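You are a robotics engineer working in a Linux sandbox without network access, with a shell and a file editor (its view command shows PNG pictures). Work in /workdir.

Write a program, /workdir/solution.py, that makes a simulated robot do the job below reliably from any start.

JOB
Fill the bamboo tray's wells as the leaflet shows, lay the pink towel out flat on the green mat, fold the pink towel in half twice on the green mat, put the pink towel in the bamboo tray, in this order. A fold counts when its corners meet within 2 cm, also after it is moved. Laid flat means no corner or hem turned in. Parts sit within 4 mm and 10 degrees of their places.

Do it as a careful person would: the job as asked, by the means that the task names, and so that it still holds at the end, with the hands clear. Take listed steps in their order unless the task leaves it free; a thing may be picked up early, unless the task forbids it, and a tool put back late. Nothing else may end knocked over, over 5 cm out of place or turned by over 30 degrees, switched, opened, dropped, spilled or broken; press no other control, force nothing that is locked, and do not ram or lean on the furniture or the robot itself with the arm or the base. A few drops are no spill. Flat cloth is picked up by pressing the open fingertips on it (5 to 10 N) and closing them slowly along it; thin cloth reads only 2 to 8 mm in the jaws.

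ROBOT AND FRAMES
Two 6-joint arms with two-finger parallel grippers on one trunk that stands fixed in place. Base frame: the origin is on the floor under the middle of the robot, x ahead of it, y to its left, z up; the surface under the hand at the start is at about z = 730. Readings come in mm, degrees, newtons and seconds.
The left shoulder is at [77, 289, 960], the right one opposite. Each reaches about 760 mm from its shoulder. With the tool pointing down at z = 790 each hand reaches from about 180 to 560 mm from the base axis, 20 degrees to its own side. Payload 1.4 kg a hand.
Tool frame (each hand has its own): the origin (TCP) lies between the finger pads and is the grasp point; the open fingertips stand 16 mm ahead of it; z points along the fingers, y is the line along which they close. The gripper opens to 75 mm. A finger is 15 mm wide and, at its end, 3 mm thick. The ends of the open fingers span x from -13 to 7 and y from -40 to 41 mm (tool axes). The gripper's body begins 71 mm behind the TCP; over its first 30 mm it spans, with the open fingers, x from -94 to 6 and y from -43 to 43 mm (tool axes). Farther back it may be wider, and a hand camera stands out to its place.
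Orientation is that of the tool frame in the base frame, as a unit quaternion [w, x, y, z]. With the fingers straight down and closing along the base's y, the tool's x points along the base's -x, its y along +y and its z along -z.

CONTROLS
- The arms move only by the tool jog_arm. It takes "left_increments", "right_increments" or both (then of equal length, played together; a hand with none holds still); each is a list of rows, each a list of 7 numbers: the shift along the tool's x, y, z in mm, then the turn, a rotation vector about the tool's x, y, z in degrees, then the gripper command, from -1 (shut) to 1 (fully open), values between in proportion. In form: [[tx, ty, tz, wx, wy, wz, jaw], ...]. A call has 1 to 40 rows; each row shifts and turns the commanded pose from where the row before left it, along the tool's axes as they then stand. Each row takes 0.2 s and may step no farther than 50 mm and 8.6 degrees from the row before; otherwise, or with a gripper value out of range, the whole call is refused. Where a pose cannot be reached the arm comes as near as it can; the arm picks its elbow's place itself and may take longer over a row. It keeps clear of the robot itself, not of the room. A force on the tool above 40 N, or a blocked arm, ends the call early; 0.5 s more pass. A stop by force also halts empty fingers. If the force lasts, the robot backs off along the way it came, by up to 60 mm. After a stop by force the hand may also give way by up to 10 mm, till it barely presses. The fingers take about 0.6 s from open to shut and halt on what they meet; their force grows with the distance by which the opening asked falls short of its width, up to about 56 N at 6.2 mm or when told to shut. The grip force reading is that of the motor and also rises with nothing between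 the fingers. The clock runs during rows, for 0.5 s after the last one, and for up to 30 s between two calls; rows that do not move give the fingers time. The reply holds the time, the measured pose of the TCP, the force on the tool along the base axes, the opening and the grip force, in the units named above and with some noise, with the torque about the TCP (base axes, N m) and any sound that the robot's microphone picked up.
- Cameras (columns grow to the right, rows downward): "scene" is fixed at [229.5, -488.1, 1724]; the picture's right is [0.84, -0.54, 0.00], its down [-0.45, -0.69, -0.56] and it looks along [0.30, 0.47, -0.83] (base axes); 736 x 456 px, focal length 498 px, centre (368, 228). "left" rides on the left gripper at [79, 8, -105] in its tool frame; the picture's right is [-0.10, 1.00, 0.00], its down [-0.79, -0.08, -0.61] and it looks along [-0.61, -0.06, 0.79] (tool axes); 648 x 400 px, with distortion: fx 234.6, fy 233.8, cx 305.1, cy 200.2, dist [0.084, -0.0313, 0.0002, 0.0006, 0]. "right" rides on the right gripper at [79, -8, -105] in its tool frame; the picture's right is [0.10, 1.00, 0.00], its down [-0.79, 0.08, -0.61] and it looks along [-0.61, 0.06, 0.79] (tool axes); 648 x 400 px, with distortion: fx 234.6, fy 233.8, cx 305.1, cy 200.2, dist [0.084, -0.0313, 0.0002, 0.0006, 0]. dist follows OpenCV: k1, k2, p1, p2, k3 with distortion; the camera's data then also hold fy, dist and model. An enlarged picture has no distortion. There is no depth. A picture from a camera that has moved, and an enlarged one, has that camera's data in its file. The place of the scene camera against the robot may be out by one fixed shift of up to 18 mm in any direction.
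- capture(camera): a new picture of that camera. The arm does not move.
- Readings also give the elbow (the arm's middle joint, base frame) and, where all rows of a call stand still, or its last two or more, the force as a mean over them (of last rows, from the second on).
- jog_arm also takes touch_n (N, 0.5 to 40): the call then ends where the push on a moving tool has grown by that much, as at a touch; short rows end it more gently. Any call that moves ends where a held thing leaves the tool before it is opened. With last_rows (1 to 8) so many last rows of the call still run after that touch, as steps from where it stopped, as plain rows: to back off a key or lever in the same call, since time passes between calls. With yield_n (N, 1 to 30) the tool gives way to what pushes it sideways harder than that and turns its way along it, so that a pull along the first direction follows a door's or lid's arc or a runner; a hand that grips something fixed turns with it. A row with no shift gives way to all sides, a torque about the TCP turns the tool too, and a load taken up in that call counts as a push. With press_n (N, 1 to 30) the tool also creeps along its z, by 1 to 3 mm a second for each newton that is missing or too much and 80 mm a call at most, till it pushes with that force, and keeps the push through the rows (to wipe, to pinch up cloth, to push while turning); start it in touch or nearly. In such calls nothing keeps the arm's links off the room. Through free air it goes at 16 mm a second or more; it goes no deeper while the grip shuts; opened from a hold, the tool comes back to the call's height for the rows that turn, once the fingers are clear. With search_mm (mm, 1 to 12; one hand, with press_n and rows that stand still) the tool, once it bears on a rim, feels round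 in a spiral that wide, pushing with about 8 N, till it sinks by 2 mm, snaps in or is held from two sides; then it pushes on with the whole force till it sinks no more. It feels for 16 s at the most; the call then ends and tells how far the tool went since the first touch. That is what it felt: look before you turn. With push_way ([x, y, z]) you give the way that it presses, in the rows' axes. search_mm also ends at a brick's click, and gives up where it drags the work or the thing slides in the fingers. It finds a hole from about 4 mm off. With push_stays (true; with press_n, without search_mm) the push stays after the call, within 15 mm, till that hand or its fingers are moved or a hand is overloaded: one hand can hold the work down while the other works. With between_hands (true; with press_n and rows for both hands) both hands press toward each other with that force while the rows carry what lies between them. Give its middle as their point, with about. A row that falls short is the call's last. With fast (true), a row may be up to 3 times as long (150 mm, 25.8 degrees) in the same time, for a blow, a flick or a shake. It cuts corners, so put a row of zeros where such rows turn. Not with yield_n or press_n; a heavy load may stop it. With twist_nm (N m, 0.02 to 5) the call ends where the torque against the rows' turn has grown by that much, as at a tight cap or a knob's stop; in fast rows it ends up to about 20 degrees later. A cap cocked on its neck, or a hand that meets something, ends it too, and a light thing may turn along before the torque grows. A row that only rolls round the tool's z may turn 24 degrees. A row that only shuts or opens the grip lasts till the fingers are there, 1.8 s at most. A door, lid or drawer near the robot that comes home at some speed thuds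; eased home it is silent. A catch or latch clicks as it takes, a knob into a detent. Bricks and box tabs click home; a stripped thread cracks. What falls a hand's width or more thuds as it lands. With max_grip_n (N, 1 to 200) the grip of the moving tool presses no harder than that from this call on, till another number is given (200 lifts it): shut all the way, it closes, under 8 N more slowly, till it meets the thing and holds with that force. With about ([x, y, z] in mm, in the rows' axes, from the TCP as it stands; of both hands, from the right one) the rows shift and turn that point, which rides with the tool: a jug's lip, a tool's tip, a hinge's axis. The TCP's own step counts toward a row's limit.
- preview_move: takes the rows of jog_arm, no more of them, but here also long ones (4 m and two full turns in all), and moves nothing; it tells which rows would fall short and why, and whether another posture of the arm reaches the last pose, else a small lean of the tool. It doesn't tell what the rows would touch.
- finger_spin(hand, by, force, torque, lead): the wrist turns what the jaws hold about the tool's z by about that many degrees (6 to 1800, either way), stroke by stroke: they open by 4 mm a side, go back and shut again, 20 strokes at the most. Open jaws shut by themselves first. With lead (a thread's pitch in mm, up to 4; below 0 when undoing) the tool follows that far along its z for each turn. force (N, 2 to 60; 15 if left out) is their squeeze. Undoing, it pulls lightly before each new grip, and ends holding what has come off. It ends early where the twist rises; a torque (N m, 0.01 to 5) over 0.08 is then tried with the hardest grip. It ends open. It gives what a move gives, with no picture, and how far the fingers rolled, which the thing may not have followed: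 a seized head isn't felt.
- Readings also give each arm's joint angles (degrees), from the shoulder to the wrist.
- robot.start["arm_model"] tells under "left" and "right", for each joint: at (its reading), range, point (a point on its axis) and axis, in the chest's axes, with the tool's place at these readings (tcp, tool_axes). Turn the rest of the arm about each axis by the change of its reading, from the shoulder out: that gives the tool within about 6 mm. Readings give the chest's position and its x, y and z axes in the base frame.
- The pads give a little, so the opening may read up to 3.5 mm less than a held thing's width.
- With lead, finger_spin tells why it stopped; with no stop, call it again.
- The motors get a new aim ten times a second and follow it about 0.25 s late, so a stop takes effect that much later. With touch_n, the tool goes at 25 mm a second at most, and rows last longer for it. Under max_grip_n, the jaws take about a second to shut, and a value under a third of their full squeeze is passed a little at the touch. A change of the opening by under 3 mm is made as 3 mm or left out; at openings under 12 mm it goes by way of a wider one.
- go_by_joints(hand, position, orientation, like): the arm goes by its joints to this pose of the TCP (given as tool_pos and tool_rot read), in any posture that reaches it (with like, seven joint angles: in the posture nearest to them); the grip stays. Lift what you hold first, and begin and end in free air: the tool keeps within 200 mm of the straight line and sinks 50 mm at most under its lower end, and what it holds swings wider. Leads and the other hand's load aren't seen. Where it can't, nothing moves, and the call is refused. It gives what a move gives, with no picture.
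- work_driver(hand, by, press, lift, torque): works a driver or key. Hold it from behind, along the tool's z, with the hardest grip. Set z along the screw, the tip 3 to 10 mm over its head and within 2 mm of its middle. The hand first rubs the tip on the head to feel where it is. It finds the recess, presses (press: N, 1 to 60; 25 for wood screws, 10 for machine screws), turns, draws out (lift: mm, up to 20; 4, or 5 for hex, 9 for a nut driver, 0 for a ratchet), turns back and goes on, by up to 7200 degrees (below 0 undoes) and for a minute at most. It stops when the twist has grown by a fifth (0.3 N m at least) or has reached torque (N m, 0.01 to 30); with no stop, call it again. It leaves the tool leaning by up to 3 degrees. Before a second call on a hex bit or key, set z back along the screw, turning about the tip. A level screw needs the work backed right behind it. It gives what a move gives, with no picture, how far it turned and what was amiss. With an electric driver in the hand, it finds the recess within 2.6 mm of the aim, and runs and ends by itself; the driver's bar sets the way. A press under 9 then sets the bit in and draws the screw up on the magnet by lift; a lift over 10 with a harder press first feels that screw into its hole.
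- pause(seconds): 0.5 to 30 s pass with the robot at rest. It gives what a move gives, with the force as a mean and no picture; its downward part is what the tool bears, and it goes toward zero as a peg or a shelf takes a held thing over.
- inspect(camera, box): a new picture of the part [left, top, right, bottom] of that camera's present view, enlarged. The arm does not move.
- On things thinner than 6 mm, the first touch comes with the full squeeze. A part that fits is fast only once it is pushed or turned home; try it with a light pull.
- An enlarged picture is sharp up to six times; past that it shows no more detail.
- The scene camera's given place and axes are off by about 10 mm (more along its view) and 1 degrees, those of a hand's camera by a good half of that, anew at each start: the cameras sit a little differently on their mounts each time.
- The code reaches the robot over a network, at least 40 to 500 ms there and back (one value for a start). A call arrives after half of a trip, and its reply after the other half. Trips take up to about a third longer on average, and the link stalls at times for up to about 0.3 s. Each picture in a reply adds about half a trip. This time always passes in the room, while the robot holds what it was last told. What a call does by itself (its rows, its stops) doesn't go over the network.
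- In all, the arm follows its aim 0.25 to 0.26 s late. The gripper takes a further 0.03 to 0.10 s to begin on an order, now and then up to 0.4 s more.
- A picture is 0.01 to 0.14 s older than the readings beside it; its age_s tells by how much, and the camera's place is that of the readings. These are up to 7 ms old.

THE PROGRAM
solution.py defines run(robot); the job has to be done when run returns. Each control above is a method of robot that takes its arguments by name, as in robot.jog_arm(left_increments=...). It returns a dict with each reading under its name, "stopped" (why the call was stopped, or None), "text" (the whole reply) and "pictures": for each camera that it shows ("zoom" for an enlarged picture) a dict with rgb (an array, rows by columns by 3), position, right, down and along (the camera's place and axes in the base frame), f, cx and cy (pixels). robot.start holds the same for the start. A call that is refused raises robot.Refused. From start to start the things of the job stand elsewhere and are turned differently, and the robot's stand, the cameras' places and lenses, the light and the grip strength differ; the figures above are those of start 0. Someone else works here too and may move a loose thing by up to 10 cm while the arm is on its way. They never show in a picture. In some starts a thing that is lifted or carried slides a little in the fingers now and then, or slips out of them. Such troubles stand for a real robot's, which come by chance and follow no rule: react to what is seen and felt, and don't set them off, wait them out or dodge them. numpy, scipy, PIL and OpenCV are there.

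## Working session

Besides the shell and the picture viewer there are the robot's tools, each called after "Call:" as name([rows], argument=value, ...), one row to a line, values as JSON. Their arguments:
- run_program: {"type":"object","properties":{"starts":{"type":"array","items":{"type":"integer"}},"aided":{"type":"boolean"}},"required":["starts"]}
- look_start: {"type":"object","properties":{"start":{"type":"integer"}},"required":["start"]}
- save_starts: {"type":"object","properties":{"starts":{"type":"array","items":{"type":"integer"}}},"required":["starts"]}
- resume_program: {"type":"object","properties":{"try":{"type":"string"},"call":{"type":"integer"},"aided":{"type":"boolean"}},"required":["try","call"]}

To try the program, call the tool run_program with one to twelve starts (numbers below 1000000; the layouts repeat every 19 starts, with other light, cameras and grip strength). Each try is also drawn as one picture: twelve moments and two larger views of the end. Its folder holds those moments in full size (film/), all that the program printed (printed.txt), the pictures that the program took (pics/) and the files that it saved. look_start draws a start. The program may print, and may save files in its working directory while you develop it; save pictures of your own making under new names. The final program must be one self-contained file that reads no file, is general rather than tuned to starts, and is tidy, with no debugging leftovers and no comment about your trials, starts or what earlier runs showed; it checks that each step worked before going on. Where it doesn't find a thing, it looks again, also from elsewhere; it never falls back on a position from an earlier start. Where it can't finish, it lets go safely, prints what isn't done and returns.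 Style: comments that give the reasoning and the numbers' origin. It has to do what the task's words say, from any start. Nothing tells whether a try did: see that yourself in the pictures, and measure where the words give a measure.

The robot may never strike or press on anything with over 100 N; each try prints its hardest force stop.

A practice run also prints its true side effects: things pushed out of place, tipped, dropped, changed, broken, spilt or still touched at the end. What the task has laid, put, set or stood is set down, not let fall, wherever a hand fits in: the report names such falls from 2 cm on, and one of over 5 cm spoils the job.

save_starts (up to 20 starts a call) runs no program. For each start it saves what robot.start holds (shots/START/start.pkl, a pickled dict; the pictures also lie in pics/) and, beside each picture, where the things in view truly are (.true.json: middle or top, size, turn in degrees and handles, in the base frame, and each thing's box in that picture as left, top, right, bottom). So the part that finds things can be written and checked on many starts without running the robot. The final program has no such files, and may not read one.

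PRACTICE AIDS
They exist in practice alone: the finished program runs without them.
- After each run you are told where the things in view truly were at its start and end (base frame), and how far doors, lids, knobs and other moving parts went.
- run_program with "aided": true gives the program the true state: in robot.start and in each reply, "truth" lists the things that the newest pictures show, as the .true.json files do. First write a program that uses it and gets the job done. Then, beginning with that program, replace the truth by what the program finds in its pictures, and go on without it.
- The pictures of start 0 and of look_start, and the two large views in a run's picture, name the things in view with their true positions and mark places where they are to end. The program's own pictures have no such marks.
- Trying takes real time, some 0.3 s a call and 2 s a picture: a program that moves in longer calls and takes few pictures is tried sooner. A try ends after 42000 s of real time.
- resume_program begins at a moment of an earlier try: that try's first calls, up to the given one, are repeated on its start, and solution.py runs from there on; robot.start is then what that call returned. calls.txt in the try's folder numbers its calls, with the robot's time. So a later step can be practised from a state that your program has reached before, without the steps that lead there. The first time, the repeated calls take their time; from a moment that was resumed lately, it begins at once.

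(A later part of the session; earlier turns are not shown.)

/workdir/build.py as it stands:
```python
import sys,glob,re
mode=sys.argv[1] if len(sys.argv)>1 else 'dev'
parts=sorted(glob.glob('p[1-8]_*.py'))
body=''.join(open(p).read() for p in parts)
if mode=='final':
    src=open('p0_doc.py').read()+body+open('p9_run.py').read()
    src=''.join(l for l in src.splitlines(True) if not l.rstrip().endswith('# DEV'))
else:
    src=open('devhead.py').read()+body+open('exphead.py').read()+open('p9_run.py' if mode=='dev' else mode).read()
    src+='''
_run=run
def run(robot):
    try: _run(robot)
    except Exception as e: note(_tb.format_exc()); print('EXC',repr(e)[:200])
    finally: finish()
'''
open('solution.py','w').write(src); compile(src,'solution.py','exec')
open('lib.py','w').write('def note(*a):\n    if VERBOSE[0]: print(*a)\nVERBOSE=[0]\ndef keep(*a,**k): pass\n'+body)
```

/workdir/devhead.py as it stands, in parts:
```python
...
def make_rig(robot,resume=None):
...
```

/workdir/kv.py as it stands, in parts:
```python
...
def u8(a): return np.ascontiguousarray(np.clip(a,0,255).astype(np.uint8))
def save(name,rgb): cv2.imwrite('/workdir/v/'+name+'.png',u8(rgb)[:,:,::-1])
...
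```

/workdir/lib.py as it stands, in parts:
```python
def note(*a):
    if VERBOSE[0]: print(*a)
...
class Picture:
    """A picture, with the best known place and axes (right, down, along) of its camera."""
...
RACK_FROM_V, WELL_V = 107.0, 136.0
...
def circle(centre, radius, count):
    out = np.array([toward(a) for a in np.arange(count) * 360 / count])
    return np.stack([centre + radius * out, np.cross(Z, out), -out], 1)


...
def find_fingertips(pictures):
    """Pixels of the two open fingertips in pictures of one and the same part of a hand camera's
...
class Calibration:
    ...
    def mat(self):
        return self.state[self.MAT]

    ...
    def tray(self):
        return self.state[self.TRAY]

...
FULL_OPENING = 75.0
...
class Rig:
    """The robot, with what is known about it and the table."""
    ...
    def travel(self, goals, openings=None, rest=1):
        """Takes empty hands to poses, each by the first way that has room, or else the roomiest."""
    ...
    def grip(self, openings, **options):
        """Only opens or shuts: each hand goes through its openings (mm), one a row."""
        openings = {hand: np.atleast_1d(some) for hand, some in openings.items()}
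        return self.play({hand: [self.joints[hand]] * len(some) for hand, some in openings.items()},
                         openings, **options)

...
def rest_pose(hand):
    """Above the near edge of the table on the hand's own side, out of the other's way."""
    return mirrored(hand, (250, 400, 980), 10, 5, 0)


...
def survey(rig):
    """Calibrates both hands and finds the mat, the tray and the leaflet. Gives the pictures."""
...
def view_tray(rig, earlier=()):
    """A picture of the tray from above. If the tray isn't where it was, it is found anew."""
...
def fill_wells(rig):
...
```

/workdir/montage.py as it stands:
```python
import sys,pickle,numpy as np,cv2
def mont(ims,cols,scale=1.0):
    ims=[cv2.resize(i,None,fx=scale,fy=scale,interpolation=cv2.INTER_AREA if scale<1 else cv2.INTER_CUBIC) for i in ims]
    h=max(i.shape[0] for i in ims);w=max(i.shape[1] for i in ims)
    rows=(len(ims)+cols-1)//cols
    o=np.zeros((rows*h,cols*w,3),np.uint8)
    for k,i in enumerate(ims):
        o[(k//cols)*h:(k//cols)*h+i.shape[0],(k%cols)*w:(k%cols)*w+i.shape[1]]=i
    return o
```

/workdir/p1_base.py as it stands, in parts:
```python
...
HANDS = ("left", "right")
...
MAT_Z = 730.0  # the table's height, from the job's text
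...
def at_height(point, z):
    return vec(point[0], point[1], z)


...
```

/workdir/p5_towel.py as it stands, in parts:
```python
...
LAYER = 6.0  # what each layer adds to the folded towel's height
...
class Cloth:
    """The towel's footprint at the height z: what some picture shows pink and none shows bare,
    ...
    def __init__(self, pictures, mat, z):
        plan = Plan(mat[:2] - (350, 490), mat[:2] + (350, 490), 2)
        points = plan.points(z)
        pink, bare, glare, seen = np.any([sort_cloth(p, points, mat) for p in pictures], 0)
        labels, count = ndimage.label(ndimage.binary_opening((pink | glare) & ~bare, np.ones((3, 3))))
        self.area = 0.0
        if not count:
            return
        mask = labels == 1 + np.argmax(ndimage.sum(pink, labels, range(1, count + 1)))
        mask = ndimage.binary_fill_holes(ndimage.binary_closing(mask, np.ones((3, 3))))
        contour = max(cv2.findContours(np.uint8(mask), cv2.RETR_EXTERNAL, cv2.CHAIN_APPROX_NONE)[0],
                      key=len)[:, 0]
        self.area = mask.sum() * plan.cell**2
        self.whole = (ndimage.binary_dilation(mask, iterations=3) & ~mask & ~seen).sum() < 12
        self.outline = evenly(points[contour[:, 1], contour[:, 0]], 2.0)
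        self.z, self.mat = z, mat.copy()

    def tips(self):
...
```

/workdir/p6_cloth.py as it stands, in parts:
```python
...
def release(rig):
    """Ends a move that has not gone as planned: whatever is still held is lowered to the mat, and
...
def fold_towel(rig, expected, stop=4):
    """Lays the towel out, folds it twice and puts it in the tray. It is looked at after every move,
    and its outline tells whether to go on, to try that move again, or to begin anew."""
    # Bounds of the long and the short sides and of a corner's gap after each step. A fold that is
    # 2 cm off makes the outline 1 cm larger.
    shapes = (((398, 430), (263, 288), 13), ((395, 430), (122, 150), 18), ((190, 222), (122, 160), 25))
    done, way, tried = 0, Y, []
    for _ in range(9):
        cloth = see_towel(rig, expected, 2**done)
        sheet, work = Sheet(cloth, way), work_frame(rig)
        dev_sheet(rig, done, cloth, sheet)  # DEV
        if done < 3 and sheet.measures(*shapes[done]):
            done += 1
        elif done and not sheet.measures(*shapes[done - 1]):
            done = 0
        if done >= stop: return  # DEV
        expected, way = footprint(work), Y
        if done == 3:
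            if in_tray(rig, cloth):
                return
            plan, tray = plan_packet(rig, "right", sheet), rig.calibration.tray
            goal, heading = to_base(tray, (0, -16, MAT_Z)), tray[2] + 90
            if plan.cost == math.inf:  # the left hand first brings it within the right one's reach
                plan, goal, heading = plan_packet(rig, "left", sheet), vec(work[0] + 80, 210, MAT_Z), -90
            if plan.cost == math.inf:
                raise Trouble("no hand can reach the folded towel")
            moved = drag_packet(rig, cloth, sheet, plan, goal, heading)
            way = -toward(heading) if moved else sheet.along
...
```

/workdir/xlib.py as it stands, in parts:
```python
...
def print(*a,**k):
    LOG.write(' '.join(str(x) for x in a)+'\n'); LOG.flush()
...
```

View /workdir/v/a.png

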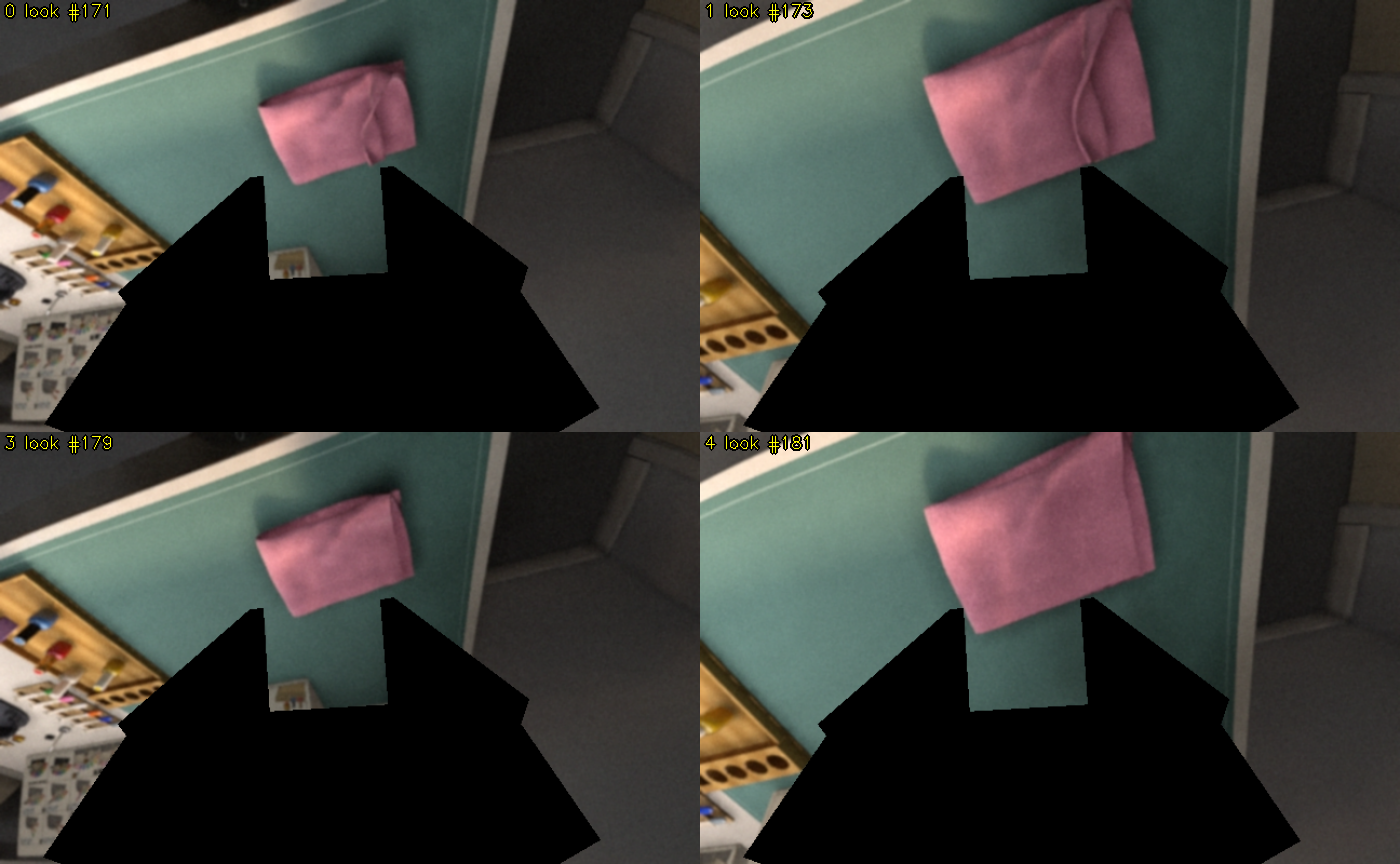

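```bash
cd /workdir
cat > p0_doc.py <<'EOF'
"""Fills the bamboo tray's wells, lays the pink towel out, folds it twice and puts it in the tray.

The arms' readings are some degrees off, so the program first calibrates both arms and their
cameras on the outlines of the mat and the tray, and refines that with every later picture. Each
step is aimed from close by and looked at afterwards; one that did not work is tried again.
Lengths are in mm, angles in degrees, forces in newtons.
"""
EOF
head -12 p1_base.py
cat > p9_run.py <<'EOF'


# ---------------------------------------------------------------------------------------------
# The job
# ---------------------------------------------------------------------------------------------

def run(robot):
    rig = Rig(robot)
    rig = make_rig(robot)  # DEV
    left_to_do = "the wells are not all filled, and the towel is not folded and in the tray"
    try:
        pictures = survey(rig)
        heap = Cloth(pictures, rig.calibration.mat, MAT_Z + LAYER)
        fill_wells(rig)
        left_to_do = "the towel is not folded and in the tray"
        rig.standing = [(0, WELL_V, 100, 20)]
        for hand in HANDS:
            rig.grip({hand: FULL_OPENING}, max_grip_n=200)
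        fold_towel(rig, heap.outline[::15] if heap.area else circle(at_height(heap.mat, MAT_Z), 200, 12)[:, 0])
        print("The job is done.")
    except (Trouble, robot.Refused) as trouble:
        note(_tb.format_exc())  # DEV
        print(f"Not done: {left_to_do} ({trouble}).")
    try:
        release(rig)
        rig.travel({hand: rest_pose(hand) for hand in HANDS}, {hand: FULL_OPENING for hand in HANDS})
    except (Trouble, robot.Refused) as trouble:
        print(f"The hands could not be brought to rest ({trouble}).")
EOF
python - <<'EOF'
s=open('/workdir/p5_towel.py').read()
s=s.replace('''        self.area = 0.0
        if not count:''','''        self.area, self.z, self.mat = 0.0, z, mat.copy()
        if not count:''').replace("        self.z, self.mat = z, mat.copy()\n","")
open('/workdir/p5_towel.py','w').write(s)
s=open('/workdir/p6_cloth.py').read()
s=s.replace('''        if done == 3:
            if in_tray''','''        if done == 3:
            view_tray(rig)
            if in_tray''')
s=s.replace("for _ in range(9):","for _ in range(10):")
open('/workdir/p6_cloth.py','w').write(s)
EOF
python build.py dev && echo ok
```

```text
import collections
import itertools
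import math

import cv2
import numpy as np
from scipy import ndimage
from scipy.sparse import csgraph

# ---------------------------------------------------------------------------------------------
# Geometry. Millimetres, degrees and newtons; base frame unless a name says otherwise.
# ---------------------------------------------------------------------------------------------
ok
```

Call:
run_program(starts=[0,18,6,12], aided=true)

```text
start 0: the program ran to its end; ended at 721 s after 365 calls; force stops 0; side effects: none; picture: runs/073_start0/film.png
truly, at the start (base frame, mm): base coat bottle middle [485.0, -305.0, 772.0], turned -90.0 degrees; colour coat bottle middle [420.0, -255.0, 772.0], turned -90.0 degrees; gloss coat bottle middle [355.0, -205.0, 772.0], turned -90.0 degrees; nail oil bottle middle [490.0, -205.0, 772.0], turned -90.0 degrees; sanding block middle [350.0, -303.0, 772.0], turned -90.0 degrees; pink towel middle [453.0, 241.0, 753.0], its own corners [[498.0, 336.0, 733.0], [398.0, 247.0, 733.0], [350.0, 171.0, 733.0], [616.0, 284.0, 733.0]], 30% lying open; green mat top [560.0, 65.0, 730.0], turned 90.0 degrees; bamboo tray top [424.0, -255.0, 735.0], turned -90.0 degrees; swatch stick middle [524.0, -468.0, 748.0], turned 89.0 degrees; swatch stick middle [558.0, -468.0, 748.0], turned 90.0 degrees; bamboo tray middle [450.0, -255.0, 743.0], turned -90.0 degrees; swatch stick middle [592.0, -468.0, 748.0], turned 91.0 degrees
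truly, at the end (base frame, mm): base coat bottle middle [585.0, -177.0, 775.0], turned -86.0 degrees; colour coat bottle middle [587.0, -217.0, 775.0], turned -90.0 degrees; gloss coat bottle middle [587.0, -257.0, 775.0], turned -90.0 degrees; nail oil bottle middle [587.0, -297.0, 775.0], turned -90.0 degrees; sanding block middle [587.0, -335.0, 775.0], turned -90.0 degrees; pink towel middle [348.0, -4.0, 744.0], its own corners [[243.0, -141.0, 735.0], [293.0, -105.0, 733.0], [450.0, -2.0, 733.0], [235.0, 108.0, 733.0]], 43% lying open; green mat top [560.0, 65.0, 730.0], turned 90.0 degrees; bamboo tray top [424.0, -255.0, 735.0], turned -90.0 degrees; swatch stick middle [524.0, -468.0, 748.0], turned 89.0 degrees; bamboo tray middle [450.0, -255.0, 743.0], turned -90.0 degrees; swatch stick middle [558.0, -468.0, 748.0], turned 90.0 degrees; swatch stick middle [592.0, -468.0, 748.0], turned 91.0 degrees; stick rest middle [610.0, -470.0, 737.0], turned -90.0 degrees; swatch stick middle [629.0, -468.0, 748.0], turned 89.0 degrees
Not done: the towel is not folded and in the tray (the towel does not come to lie as it should).

start 18: the program ran to its end; ended at 27 s after 29 calls; force stops 0; side effects: none; picture: runs/073_start18/film.png
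truly, at the start (base frame, mm): base coat bottle middle [385.0, -205.0, 772.0], turned -90.0 degrees; colour coat bottle middle [320.0, -155.0, 772.0], turned -90.0 degrees; gloss coat bottle middle [255.0, -105.0, 772.0], turned -90.0 degrees; nail oil bottle middle [390.0, -105.0, 772.0], turned -90.0 degrees; sanding block middle [250.0, -203.0, 772.0], turned -90.0 degrees; pink towel middle [319.0, 370.0, 753.0], its own corners [[370.0, 462.0, 733.0], [262.0, 378.0, 732.0], [214.0, 286.0, 733.0], [482.0, 399.0, 733.0]], 31% lying open; green mat top [460.0, 165.0, 730.0], turned 90.0 degrees; bamboo tray top [324.0, -155.0, 735.0], turned -90.0 degrees; bamboo tray middle [350.0, -155.0, 743.0], turned -90.0 degrees; swatch stick middle [424.0, -368.0, 748.0], turned 89.0 degrees; leaflet middle [703.0, 114.0, 863.0], turned -105.0 degrees; swatch stick middle [458.0, -368.0, 748.0], turned 90.0 degrees; swatch stick middle [492.0, -368.0, 748.0], turned 91.0 degrees
truly, at the end (base frame, mm): base coat bottle middle [385.0, -205.0, 772.0], turned -90.0 degrees; colour coat bottle middle [320.0, -155.0, 772.0], turned -90.0 degrees; gloss coat bottle middle [255.0, -105.0, 772.0], turned -90.0 degrees; nail oil bottle middle [390.0, -105.0, 772.0], turned -90.0 degrees; sanding block middle [250.0, -203.0, 772.0], turned -90.0 degrees; pink towel middle [319.0, 370.0, 753.0], its own corners [[370.0, 462.0, 733.0], [262.0, 378.0, 732.0], [214.0, 286.0, 733.0], [482.0, 399.0, 733.0]], 31% lying open; green mat top [460.0, 165.0, 730.0], turned 90.0 degrees; bamboo tray top [324.0, -155.0, 735.0], turned -90.0 degrees; swatch stick middle [424.0, -368.0, 748.0], turned 89.0 degrees; swatch stick middle [458.0, -368.0, 748.0], turned 90.0 degrees; swatch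 stick middle [492.0, -368.0, 748.0], turned 91.0 degrees; stick rest middle [510.0, -370.0, 737.0], turned -90.0 degrees; swatch stick middle [529.0, -368.0, 748.0], turned 89.0 degrees; bamboo tray middle [350.0, -155.0, 743.0], turned -90.0 degrees; fan stand middle [475.0, -585.0, 762.0], turned -90.0 degrees; swatch stick middle [563.0, -368.0, 748.0], turned 90.0 degrees
Not done: the wells are not all filled, and the towel is not folded and in the tray (the fingertips, the mat or the tray could not be made out).

start 6: the program ran to its end; ended at 665 s after 366 calls; force stops 0; side effects: none; picture: runs/073_start6/film.png
truly, at the start (base frame, mm): base coat bottle middle [535.0, -405.0, 772.0], turned -90.0 degrees; colour coat bottle middle [470.0, -355.0, 772.0], turned -90.0 degrees; gloss coat bottle middle [405.0, -305.0, 772.0], turned -90.0 degrees; nail oil bottle middle [540.0, -305.0, 772.0], turned -90.0 degrees; sanding block middle [400.0, -403.0, 772.0], turned -90.0 degrees; pink towel middle [584.0, 148.0, 753.0], its own corners [[656.0, 228.0, 733.0], [540.0, 166.0, 733.0], [472.0, 119.0, 733.0], [735.0, 155.0, 733.0]], 28% lying open; green mat top [610.0, -35.0, 730.0], turned 90.0 degrees; bamboo tray top [473.0, -355.0, 735.0], turned -90.0 degrees; bamboo tray middle [500.0, -355.0, 743.0], turned -90.0 degrees; swatch stick middle [574.0, -568.0, 748.0], turned 89.0 degrees; swatch stick middle [608.0, -568.0, 748.0], turned 90.0 degrees
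truly, at the end (base frame, mm): base coat bottle middle [637.0, -276.0, 775.0], turned -90.0 degrees; colour coat bottle middle [637.0, -317.0, 775.0], turned -90.0 degrees; gloss coat bottle middle [635.0, -357.0, 775.0], turned -90.0 degrees; nail oil bottle middle [637.0, -397.0, 775.0], turned -90.0 degrees; sanding block middle [637.0, -435.0, 775.0], turned -90.0 degrees; pink towel middle [447.0, -49.0, 743.0], its own corners [[388.0, 94.0, 746.0], [341.0, -207.0, 734.0], [456.0, -148.0, 733.0], [523.0, 121.0, 733.0]], 41% lying open; green mat top [610.0, -35.0, 730.0], turned 90.0 degrees; bamboo tray top [474.0, -355.0, 735.0], turned -90.0 degrees; bamboo tray middle [500.0, -355.0, 743.0], turned -90.0 degrees; swatch stick middle [574.0, -568.0, 748.0], turned 89.0 degrees
Not done: the towel is not folded and in the tray (the towel does not come to lie as it should).

start 12: the program ran to its end; ended at 758 s after 437 calls; force stops 0; side effects: none; picture: runs/073_start12/film.png
truly, at the start (base frame, mm): base coat bottle middle [448.0, -383.0, 772.0], turned -88.0 degrees; colour coat bottle middle [381.0, -336.0, 772.0], turned -88.0 degrees; gloss coat bottle middle [314.0, -289.0, 772.0], turned -88.0 degrees; nail oil bottle middle [449.0, -283.0, 772.0], turned -88.0 degrees; sanding block middle [313.0, -387.0, 772.0], turned -88.0 degrees; pink towel middle [432.0, 149.0, 752.0], its own corners [[501.0, 236.0, 733.0], [386.0, 165.0, 733.0], [324.0, 108.0, 734.0], [585.0, 154.0, 733.0]], 28% lying open; green mat top [510.0, -35.0, 730.0], turned 90.0 degrees; bamboo tray top [385.0, -336.0, 735.0], turned -88.0 degrees; bamboo tray middle [411.0, -335.0, 743.0], turned -88.0 degrees; swatch stick middle [474.0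, -568.0, 748.0], turned 89.0 degrees; leaflet middle [742.0, -97.0, 863.0], turned -78.0 degrees; swatch stick middle [508.0, -568.0, 748.0], turned 90.0 degrees
truly, at the end (base frame, mm): base coat bottle middle [544.0, -250.0, 775.0], turned -87.0 degrees; colour coat bottle middle [546.0, -291.0, 775.0], turned -87.0 degrees; gloss coat bottle middle [548.0, -331.0, 775.0], turned -88.0 degrees; nail oil bottle middle [550.0, -371.0, 775.0], turned -88.0 degrees; sanding block middle [550.0, -409.0, 775.0], turned -88.0 degrees; pink towel middle [394.0, 145.0, 733.0], its own corners [[255.0, 346.0, 749.0], [249.0, -54.0, 735.0], [515.0, -64.0, 733.0], [519.0, 351.0, 734.0]], 95% lying open; green mat top [510.0, -35.0, 730.0], turned 90.0 degrees; bamboo tray top [385.0, -336.0, 735.0], turned -88.0 degrees; bamboo tray middle [411.0, -335.0, 743.0], turned -88.0 degrees; swatch stick middle [474.0, -568.0, 748.0], turned 89.0 degrees; swatch stick middle [508.0, -568.0, 748.0], turned 90.0 degrees; swatch stick middle [541.0, -568.0, 748.0], turned 91.0 degrees; stick rest middle [560.0, -570.0, 737.0], turned -90.0 degrees; swatch stick middle [579.0, -568.0, 748.0], turned 89.0 degrees
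Not done: the towel is not folded and in the tray (the towel does not come to lie as it should).
```

```bash
cd /workdir && ./last 4 'SHEET|F1| Q |HANG|TOW |Error|Trouble:|real|bulge|shut .* w 0.0' 110; python cv.py 073_start0,073_start18,073_start6,073_start12 7 .4 2,3,4,5,6,7,8
```

```text
== 073_start0
#180 298s SHEET 0 area 35 L [186. 232.] W [205. 183.] gaps [25. 33. 27. 10.] wav 42.3 mid [478. 227.] dir 171
#181 300s TOW left [411.8 292.4 730. ] [322.2 -45.4 730. ] -100.4
#199 344s SHEET 0 area 49 L [268. 352.] W [269. 189.] gaps [ 1. 71. 48. 25.] wav 48.5 mid [416. 121.] dir 47
#200 349s TOW right [311.9 156.1 730. ] [ 321.7 -115.4  730. ] 26.2
#218 395s SHEET 0 area 42 L [268. 219.] W [145. 233.] gaps [16. 17. 10. 31.] wav 26.1 mid [368.  19.] dir 90
#219 398s TOW right [ 324.5 -108.7  730. ] [ 321.6 -115.3  730. ] 74.7
#239 441s SHEET 0 area 41 L [267. 204.] W [157. 229.] gaps [15. 16.  8. 32.] wav 26.3 mid [370.  19.] dir 94
#240 444s TOW right [ 332.5 -112.6  730. ] [ 321.5 -115.3  730. ] 63.2
#258 490s SHEET 0 area 41 L [265. 214.] W [150. 229.] gaps [19. 18.  8. 33.] wav 28.1 mid [372.  16.] dir 96
#259 493s TOW right [ 336.5 -106.9  730. ] [ 321.5 -115.3  730. ] 77.0
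#277 530s SHEET 0 area 48 L [218. 267.] W [183. 207.] gaps [ 3. 13. 21. 42.] wav 51.9 mid [350.  11.] dir 70
#278 532s TOW right [236.8 -87.7 730. ] [ 321.6 -115.3  730. ] 68.2
#287 548s PINCH right shut [  0.6   2.  -11.4] w 0.0  c0[-13.  -1. -33.] c1[  8. -72.   5.]
#294 564s SHEET 0 area 47 L [210. 264.] W [192. 203.] gaps [ 1. 10. 22. 41.] wav 55.8 mid [349.  16.] dir 68
#295 566s TOW right [233. -83. 730.] [ 321.4 -115.3  730. ] 73.1
#305 584s PINCH right shut [ 1.3  1.1 -2.7] w 0.0  c0[ -8.  11. -46.] c1[ -5. -68.   5.]
#312 599s SHEET 0 area 46 L [206. 262.] W [196. 193.] gaps [ 0.  7. 30. 39.] wav 51.9 mid [350.  18.] dir 65
#313 602s TOW right [243.5 -66.5 730. ] [ 321.2 -125.3  730. ] 67.1
#323 619s PINCH right shut [-0.8  1.1 -1.9] w 0.0  c0[-11.  14. -59.] c1[-13. -74.   5.]
#330 635s SHEET 0 area 46 L [200. 268.] W [201. 193.] gaps [ 3.  9. 28. 40.] wav 49.9 mid [349.  19.] dir 64
#331 637s TOW right [268.9  82.5 730. ] [ 321.  -125.4  730. ] 150.5
#341 657s PINCH right shut [3.8 1.7 4.9] w 0.0  c3[27.  2.  3.]
#348 680s SHEET 0 area 46 L [189. 261.] W [214. 191.] gaps [ 5.  9. 31. 38.] wav 44.6 mid [348.  21.] dir 62
#349 683s TOW right [243.  -50.7 730. ] [ 320.9 -125.4  730. ] 70.1
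<run_path>.Trouble: the towel does not come to lie as it should
#365 721s real time 1026.5
== 073_start12
#181 228s SHEET 0 area 33 L [184. 269.] W [147. 159.] gaps [19. 30. 18.  5.] wav 40.1 mid [441. 137.] dir 23
#182 231s TOW right [334.4  78.4 730. ] [ 286.8 -175.6  730. ] 15.2
#200 269s SHEET 0 area 60 L [259. 357.] W [158. 258.] gaps [20.  4.  7. 16.] wav 41.7 mid [369.  -6.] dir 49
#210 289s PINCH left shut [11.3 -5.7  7.1] w 0.0  c3[18. 11.  5.]
#217 302s SHEET 0 area 66 L [236. 400.] W [224. 242.] gaps [ 9. 33.  1. 16.] wav 40.9 mid [373.  -7.] dir 49
#250 373s SHEET 0 area 112 L [412. 399.] W [275. 272.] gaps [12.  1. 11.  5.] wav 13.1 mid [420. 125.] dir 89
#280 436s SHEET 0 area 109 L [391. 414.] W [271. 265.] gaps [ 3. 12.  7. 12.] wav 13.8 mid [397. 139.] dir 88
#291 463s PINCH left shut [ 0.5 -3.3  2.9] w 0.0  c3[20.  7.  3.]
#300 479s SHEET 0 area 111 L [408. 403.] W [278. 264.] gaps [ 1.  7.  5. 15.] wav 15.0 mid [399. 145.] dir 90
#336 548s SHEET 0 area 110 L [392. 413.] W [270. 271.] gaps [ 3. 10.  7. 14.] wav 13.2 mid [403. 145.] dir 89
#347 568s PINCH left shut [-2.4 -4.   3.5] w 0.0  c3[25.  6.  3.]
#356 585s SHEET 0 area 111 L [409. 398.] W [275. 271.] gaps [ 1.  5.  2. 11.] wav 8.9 mid [406. 149.] dir 90
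#390 656s SHEET 0 area 110 L [394. 414.] W [269. 270.] gaps [ 4. 10.  7. 13.] wav 14.3 mid [402. 145.] dir 89
#399 676s PINCH left shut [ 0.7 -3.   3.7] w 0.0  c3[22. 11.  3.]
#406 688s SHEET 0 area 110 L [407. 401.] W [277. 262.] gaps [ 2.  9.  2. 13.] wav 14.4 mid [403. 149.] dir 90
<run_path>.Trouble: the towel does not come to lie as it should
#437 758s real time 1280.6
== 073_start18
<run_path>.Trouble: the fingertips, the mat or the tray could not be made out
#29 27s real time 24.7
== 073_start6
#177 228s SHEET 0 area 33 L [237. 211.] W [125. 179.] gaps [23. 23. 21.  8.] wav 38.5 mid [602. 139.] dir 180
#178 230s TOW left [558.3 214.9 730. ] [370.8 -74.2 730. ] 73.0
#195 275s SHEET 0 area 43 L [289. 150.] W [246. 270.] gaps [25. 24. 49.  6.] wav 41.7 mid [478.  31.] dir -173
#196 277s TOW right [337.2 -45.3 730. ] [ 371.7 -174.4  730. ] 32.4
#215 310s SHEET 0 area 46 L [341. 252.] W [194. 148.] gaps [30. 17. 25. 49.] wav 45.6 mid [463. -36.] dir 73
#216 314s TOW right [ 372.6 -180.8  730. ] [ 371.4 -174.4  730. ] 68.2
#234 363s SHEET 0 area 47 L [345. 245.] W [206. 147.] gaps [32. 11. 22. 48.] wav 46.2 mid [461. -37.] dir 74
#235 367s TOW right [ 367.4 -184.3  730. ] [ 370.9 -174.5  730. ] 74.9
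#253 404s SHEET 0 area 48 L [284. 264.] W [269. 147.] gaps [37. 19.  6. 12.] wav 39.4 mid [452. -36.] dir 87
#254 409s TOW right [ 362.7 -184.8  730. ] [ 370.7 -174.6  730. ] 80.5
#272 460s SHEET 0 area 48 L [287. 267.] W [277. 143.] gaps [41. 21.  9. 13.] wav 39.4 mid [450. -36.] dir 86
#273 465s TOW right [ 355.9 -180.8  730. ] [ 370.6 -174.6  730. ] 82.5
#291 502s SHEET 0 area 49 L [158. 287.] W [279. 267.] gaps [ 2. 44. 19. 22.] wav 42.4 mid [447. -39.] dir 29
#292 507s TOW right [ 354.2 -185.1  730. ] [ 370.4 -174.7  730. ] 81.6
#311 545s SHEET 0 area 51 L [287. 275.] W [292. 146.] gaps [44. 22.  5. 14.] wav 40.3 mid [446. -40.] dir 86
#312 550s TOW right [ 345.6 -182.   730. ] [ 370.3 -174.7  730. ] 73.4
#330 587s SHEET 0 area 51 L [285. 275.] W [290. 154.] gaps [43. 21.  1. 15.] wav 41.3 mid [443. -43.] dir 86
#331 591s TOW right [ 325.  -152.7  730. ] [ 370.1 -174.6  730. ] -11.7
#350 630s SHEET 0 area 51 L [357. 245.] W [217. 149.] gaps [34. 15. 21. 41.] wav 49.0 mid [456. -49.] dir 75
#351 634s TOW right [ 344.5 -182.2  730. ] [ 370.1 -174.6  730. ] 7.9
<run_path>.Trouble: the towel does not come to lie as it should
#366 665s real time 1127.1
```

View /workdir/v/b.png

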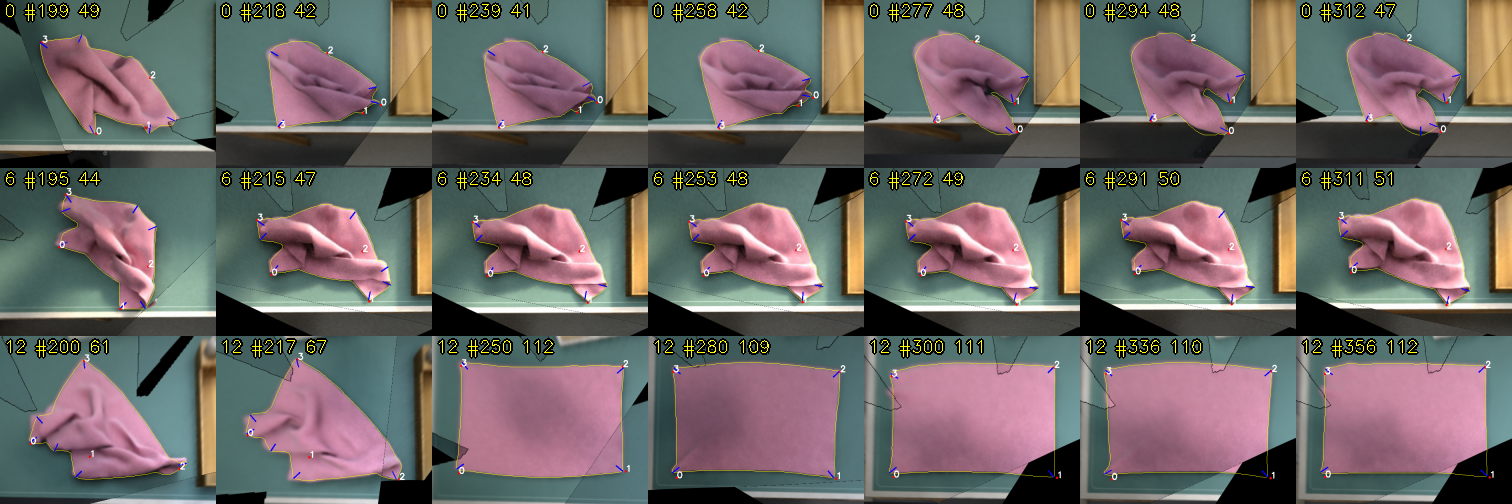

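```bash
cd /workdir; grep -E 'observe|fits|bulge' runs/073_start18/log.txt | cut -c1-170 | tail -22; echo; ./lg 073_start12 'TOWEL seen' 130; ./lg 071_start6 'TOWEL (taut|laid)' 110 | sed -n 5,8p
```

```text
#181 228s TOWEL seen [[501, 236, 733], [386, 165, 733], [324, 108, 734], [585, 154, 733]] 0.28 top 796.0 sides [135, 84, 265, 117]
#200 269s TOWEL seen [[347, 183, 735], [315, 35, 733], [284, -190, 733], [554, 49, 735]] 0.53 top 774.0 sides [151, 227, 360, 246]
#217 302s TOWEL seen [[370, 189, 733], [315, 35, 733], [260, -190, 734], [560, 64, 735]] 0.58 top 773.0 sides [163, 231, 393, 227]
#250 373s TOWEL seen [[287, 339, 733], [292, -78, 733], [554, -71, 735], [556, 333, 734]] 0.97 top 742.0 sides [417, 262, 404, 269
#280 436s TOWEL seen [[249, 347, 747], [247, -51, 733], [514, -61, 734], [514, 356, 734]] 0.94 top 747.0 sides [398, 267, 417, 265
#300 479s TOWEL seen [[254, 354, 738], [252, -54, 733], [528, -47, 734], [506, 359, 733]] 0.95 top 748.0 sides [408, 276, 406, 252
#336 548s TOWEL seen [[253, 346, 749], [256, -51, 733], [523, -54, 734], [517, 360, 733]] 0.94 top 749.0 sides [397, 267, 414, 264
#356 585s TOWEL seen [[261, 358, 739], [260, -53, 733], [535, -42, 734], [519, 359, 733]] 0.95 top 745.0 sides [411, 275, 401, 258
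#390 656s TOWEL seen [[250, 347, 746], [254, -51, 733], [521, -55, 734], [514, 360, 734]] 0.94 top 746.0 sides [398, 267, 415, 264
#406 688s TOWEL seen [[258, 357, 735], [259, -53, 733], [534, -42, 734], [510, 364, 733]] 0.95 top 749.0 sides [410, 275, 406, 252
#153 299s TOWEL taut [[472, 342, 1023], [466, -47, 1013], [410, -76, 805], [485, 140, 927]] 0.2 top 1054.0 sid
#155 307s TOWEL laid [[626, 338, 741], [625, -49, 734], [370, -89, 743], [577, 137, 733]] 0.5 top 771.0 sides 
#188 384s TOWEL taut [[472, 339, 1012], [463, -41, 1012], [412, -61, 797], [485, 146, 938]] 0.21 top 1056.0 si
#190 392s TOWEL laid [[629, 334, 736], [622, -45, 739], [363, -77, 739], [581, 141, 733]] 0.5 top 780.0 sides 
```

```bash
cd /workdir && sed -n '/^def largest_part/,/^class Calibration/p' p2_see.py; sed -n '/^def chroma/,/^def find_borders/p' p2_see.py; ls runs/073_start18 runs/073_start18/pics | head -50 | tr '\n' ' '
```

```text
def largest_part(mask):
    labels, count = ndimage.label(mask)
    return labels == 1 + np.bincount(labels[mask] - 1).argmax() if count else mask


def find_mat(pictures, yaws):
    """The rectangle that holds all the green and has bare table just outside. Dark floor is
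    grainy and may pass for green here and there, so specks are opened away."""
    mat, pale, _, _ = TABLE.share(pictures, MAT_Z, (is_mat, is_pale, is_wood, is_pink))
    green = ndimage.binary_opening(mat > 0.6, np.ones((3, 3))).astype(np.float32)
    half_u, half_v = MAT_HALF

    def within(u, v):
        return in_box(u, v, half_u, half_v)

    def around(u, v):
        return in_box(u, v, half_u + 20, half_v + 20) - within(u, v)

    def edge(u, v):
        return within(u, v) - in_box(u, v, half_u - 20, half_v - 20)

    return TABLE.best_placement([(green, within), (pale, around), (mat, edge)], 550, yaws)[0]


def find_tray(pictures):
    """The tray's rectangle: bamboo within, mat or table around. Which end has the wells is
    left open."""
    mat, pale, wood, _ = TABLE.share(pictures, 742, (is_mat, is_pale, is_wood, is_pink))
    half_u, half_v = TRAY_HALF

    def within(u, v):
        return in_box(u, v, half_u, half_v)

    def around(u, v):
        return in_box(u, v, half_u + 30, half_v + 30) - within(u, v)

    pose, score = TABLE.best_placement(
        [(wood - mat - 0.5 * pale, within), (mat + 0.5 * pale - wood, around)],
        240, range(0, 180, 3))
    return pose if score > 0.45 * 4 * half_u * half_v else None


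def find_leaflet(pictures):
    """The foot of the standing leaflet: mat before it, and beyond it (+u) paper instead."""
    mat, pale, wood, _ = TABLE.share(pictures, MAT_Z, (is_mat, is_pale, is_wood, is_pink))
    green = cv2.morphologyEx(mat, cv2.MORPH_CLOSE, np.ones((3, 3)))
    before_far_edge = ndimage.binary_fill_holes(cv2.dilate(green, np.ones((1, 110))) > 0.5)
    paper = (pale + 0.3 * wood - mat) * before_far_edge
    pose, score = TABLE.best_placement(
        [(green, lambda u, v: in_box(u + 17.5, v, 15, LEAFLET_HALF)),
         (paper.astype(np.float32), lambda u, v: in_box(u - 17.5, v, 15, LEAFLET_HALF))],
        230, range(-40, 41, 2))
    return pose if score > 0.5 * 120 * LEAFLET_HALF else None


def find_fingertips(pictures):
    """Pixels of the two open fingertips in pictures of one and the same part of a hand camera's
    view. The fingers stay put while the room moves, so only they are dark in all of them."""
    light = cv2.GaussianBlur(np.max([p.rgb.max(-1) for p in pictures], 0), (0, 0), 1.0)
    finger = np.percentile(light[-40:], 15)
    labels, _ = ndimage.label(light < finger + 0.45 * (np.median(light[:60]) - finger))
    tips = []
    middle = light.shape[1] // 2
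    for columns in (slice(0, middle), slice(middle, None)):
        bottom = labels[-3, columns]
        if not bottom.any():
            return None
        rows, cols = np.nonzero(labels[:, columns] == np.bincount(bottom[bottom > 0]).argmax())
        tips.append((columns.start + cols[rows < rows.min() + 4].mean(), rows.min() - 0.5))
    return np.array(tips) if min(tip[1] for tip in tips) > 5 else None


# ---------------------------------------------------------------------------------------------
# Calibration. The readings are degrees off and the cameras sit up to 2 cm off their places, so
# one Kalman filter follows these errors together with the mat and the tray. Every picture adds
# the edges it shows.
# ---------------------------------------------------------------------------------------------

class Calibration:
def chroma(rgb):
    """ln(R/G), ln(B/G) and brightness. The ratios hardly change with the light: about
    (-0.3, -0.07) on the mat, (0.25, -0.5) on bamboo, (0.4, 0.13) on the towel and (0, -0.06) on
    the table, each give or take 0.08. The 6 added tames the grain in dark places."""
    rgb = rgb + 6
    return np.log(rgb[..., 0] / rgb[..., 1]), np.log(rgb[..., 2] / rgb[..., 1]), rgb.max(-1)


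def is_mat(rgb):
    red, blue, light = chroma(rgb)
    return ramp(red, -0.07, -0.16) * ramp(blue, 0.25, 0.12) * ramp(light, 22, 40)


def is_wood(rgb):
    red, blue, light = chroma(rgb)
    return ramp(red, 0.03, 0.12) * ramp(blue, -0.2, -0.32) * ramp(light, 18, 32)


def is_pale(rgb):
    red, blue, light = chroma(rgb)
    return ramp(abs(red), 0.16, 0.1) * ramp(abs(blue + 0.07), 0.25, 0.17) * ramp(light, 60, 95)


def is_pink(rgb):
    red, blue, light = chroma(rgb)
    return (ramp(red, 0.08, 0.18) * ramp(blue, -0.14, -0.05) * ramp(red - blue, -0.08, 0.02)
            * ramp(light, 22, 36))


def gain(brighter, darker):
    return brighter.sum(-1) / (darker.sum(-1) + 1)


def mat_border(inside, outside):
    return is_mat(inside) * is_pale(outside) * ramp(gain(outside, inside), 1.05, 1.25)


def is_woody(rgb):
    """A laxer is_wood for places known to be on the tray, whose varnish may glare."""
    red, blue, light = chroma(rgb)
    return ramp(red - blue, 0.16, 0.26) * ramp(blue, -0.08, -0.15) * ramp(light, 18, 32)


def tray_border(inside, outside):
    return is_woody(inside) * np.maximum(is_mat(outside), is_pale(outside) * (1 - is_woody(outside)))


def well_border(inside, outside):
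    return (is_woody(outside) * ramp(gain(outside, inside), 1.12, 1.4)
            * ramp(chroma(inside)[1], -0.05, -0.2))


def find_borders(picture, pixels, normals, reach, border):
runs/073_start18: calls.txt film film.png kept.pkl log.txt pics printed.txt solution.py states.pkl  runs/073_start18/pics: 000_left.json 000_left.png 000_right.json 000_right.png 000_scene.json 000_scene.png 002_left.json 002_left.png 003_zoom.json 003_zoom.png 004_right.json 004_right.png 005_zoom.json 005_zoom.png 008_left.json 008_left.png 009_zoom.json 009_zoom.png 010_right.json 010_right.png 011_zoom.json 011_zoom.png 013_left.json 013_left.png 015_zoom.json 015_zoom.png 016_right.json 016_right.png 017_zoom.json 017_zoom.png 019_left.json 019_left.png 020_zoom.json 020_zoom.png 021_right.json 021_right.png 022_zoom.json 022_zoom.png 
```

```bash
cd /workdir && cat > t31.py <<'EOF'
from kv import *
from lib import *
import json
r='runs/'+sys.argv[1]+'/pics/'
zs=sorted(glob.glob(r+'*_zoom.png'))[:12]
ims=[]; views={0:[],1:[]}
prev=None
for z in zs:
    n=int(z.split('/')[-1][:3]); h=0 if glob.glob(r+f'{n-1:03d}_left.png')+glob.glob(r+f'{n-2:03d}_left.png') and not glob.glob(r+f'{n-1:03d}_right.png') else 1
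    p=Picture.__new__(Picture); p.rgb=cv2.imread(z)[:,:,::-1].astype(np.float32); views[h].append(p)
for h in (0,1):
    t=find_fingertips(views[h]) if views[h] else None; print(h,len(views[h]),t, views[h][0].rgb.shape)
    m=np.max([p.rgb for p in views[h]],0)
    ims+= [cv2.resize(u8(x),None,fx=.35,fy=.35) for x in [p.rgb for p in views[h]]+[m]]+[np.zeros((10,10,3),'u1')]*(6-len(views[h]))
save('a',mont(ims,7))
EOF
python t31.py 073_start18
```

```text
0 6 [[ 91.  197.5]
 [388.  103.5]] (398, 648, 3)
1 4 [[143.27027027 175.5       ]
 [548.40909091 208.5       ]] (398, 648, 3)
```

View /workdir/v/a.png

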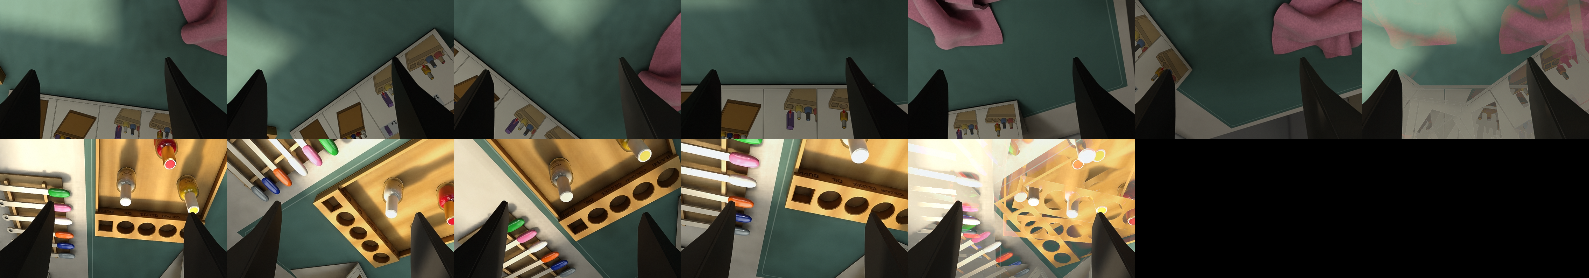

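```bash
cd /workdir && cat > t31.py <<'EOF'
from kv import *
from lib import *
import re,os
src=open('p2_see.py').read(); a=src.index('def find_fingertips'); b=src.index('\n\n\n',a)
new=src[a:b].replace('0.45 * (np.median(light[:60]) - finger)','0.55 * (np.percentile(light[:120], 5) - finger)').replace('find_fingertips','ff2')
exec(new)
seen=set()
for r in sorted(glob.glob('runs/*'))[::-1]:
    st=r.split('start')[1]
    zs=sorted(glob.glob(r+'/pics/*_zoom.png'))[:8]
    if st in seen or len(zs)<8 or int(zs[0].split('/')[-1][:3])>4: continue
    seen.add(st); out=[]
    for h in (0,1):
        V=[]
        for z in zs[h::2]:
            p=Picture.__new__(Picture); p.rgb=cv2.imread(z)[:,:,::-1].astype(np.float32); V.append(p)
        if len({v.rgb.shape for v in V})>1: continue
        t,u=find_fingertips(V),ff2(V)
        out.append((u-t).round(1).ravel().tolist() if t is not None and u is not None else (t,u))
    print(st,*out)
EOF
python t31.py
```

```text
6 [-0.0, 1.0, 0.3, 0.0] [0.0, 0.0, -0.1, 0.0]
18 (None, array([[ 90.95348837, 198.5       ],
       [479.86486486, 162.5       ]])) [-0.2, 0.0, 0.2, 0.0]
12 [0.2, 1.0, -0.3, 1.0] [0.3, 0.0, -0.2, 1.0]
0 [-0.3, 0.0, 0.0, 0.0] [0.3, 0.0, -0.1, 0.0]
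9 [-0.1, 0.0, -0.0, 1.0] [-0.3, 0.0, 0.1, 0.0]
15 [0.0, 0.0, 0.0, 0.0] [0.3, 1.0, 0.0, 1.0]
29 [-0.1, 0.0, -0.1, 0.0] [-0.0, 0.0, -0.4, 1.0]
26 [0.4, 0.0, 0.1, 0.0] [0.2, 1.0, -0.3, 0.0]
25 [0.1, 0.0, 0.0, 0.0] [0.1, 0.0, -0.2, 1.0]
24 [0.2, 0.0, -0.1, 0.0] [-0.2, 0.0, 0.0, 0.0]
20 [0.0, 0.0, 0.0, 0.0] [-0.1, 0.0, 0.1, 0.0]
5 [0.3, 0.0, -0.1, 0.0] [0.2, 0.0, 0.4, 1.0]
4 [0.0, 0.0, 0.2, 0.0] [0.1, 0.0, 0.1, 0.0]
8 [0.0, 0.0, 0.0, 0.0] [0.1, 1.0, -0.0, 1.0]
28 [-0.1, 1.0, -0.2, 1.0] [0.0, 0.0, 0.2, 1.0]
13 [-0.1, 0.0, 0.3, 0.0] [0.0, 0.0, 0.1, 0.0]
2 [0.3, 0.0, -0.0, 0.0] [0.3, 0.0, -0.4, 1.0]
16 [-0.2, 1.0, -6.7, 12.0] [0.0, 0.0, 0.0, 0.0]
22 [0.0, 0.0, 0.0, 0.0] [0.1, 0.0, -0.1, 1.0]
1 [0.1, 0.0, 0.0, 1.0] [0.1, 0.0, 0.0, 0.0]
```

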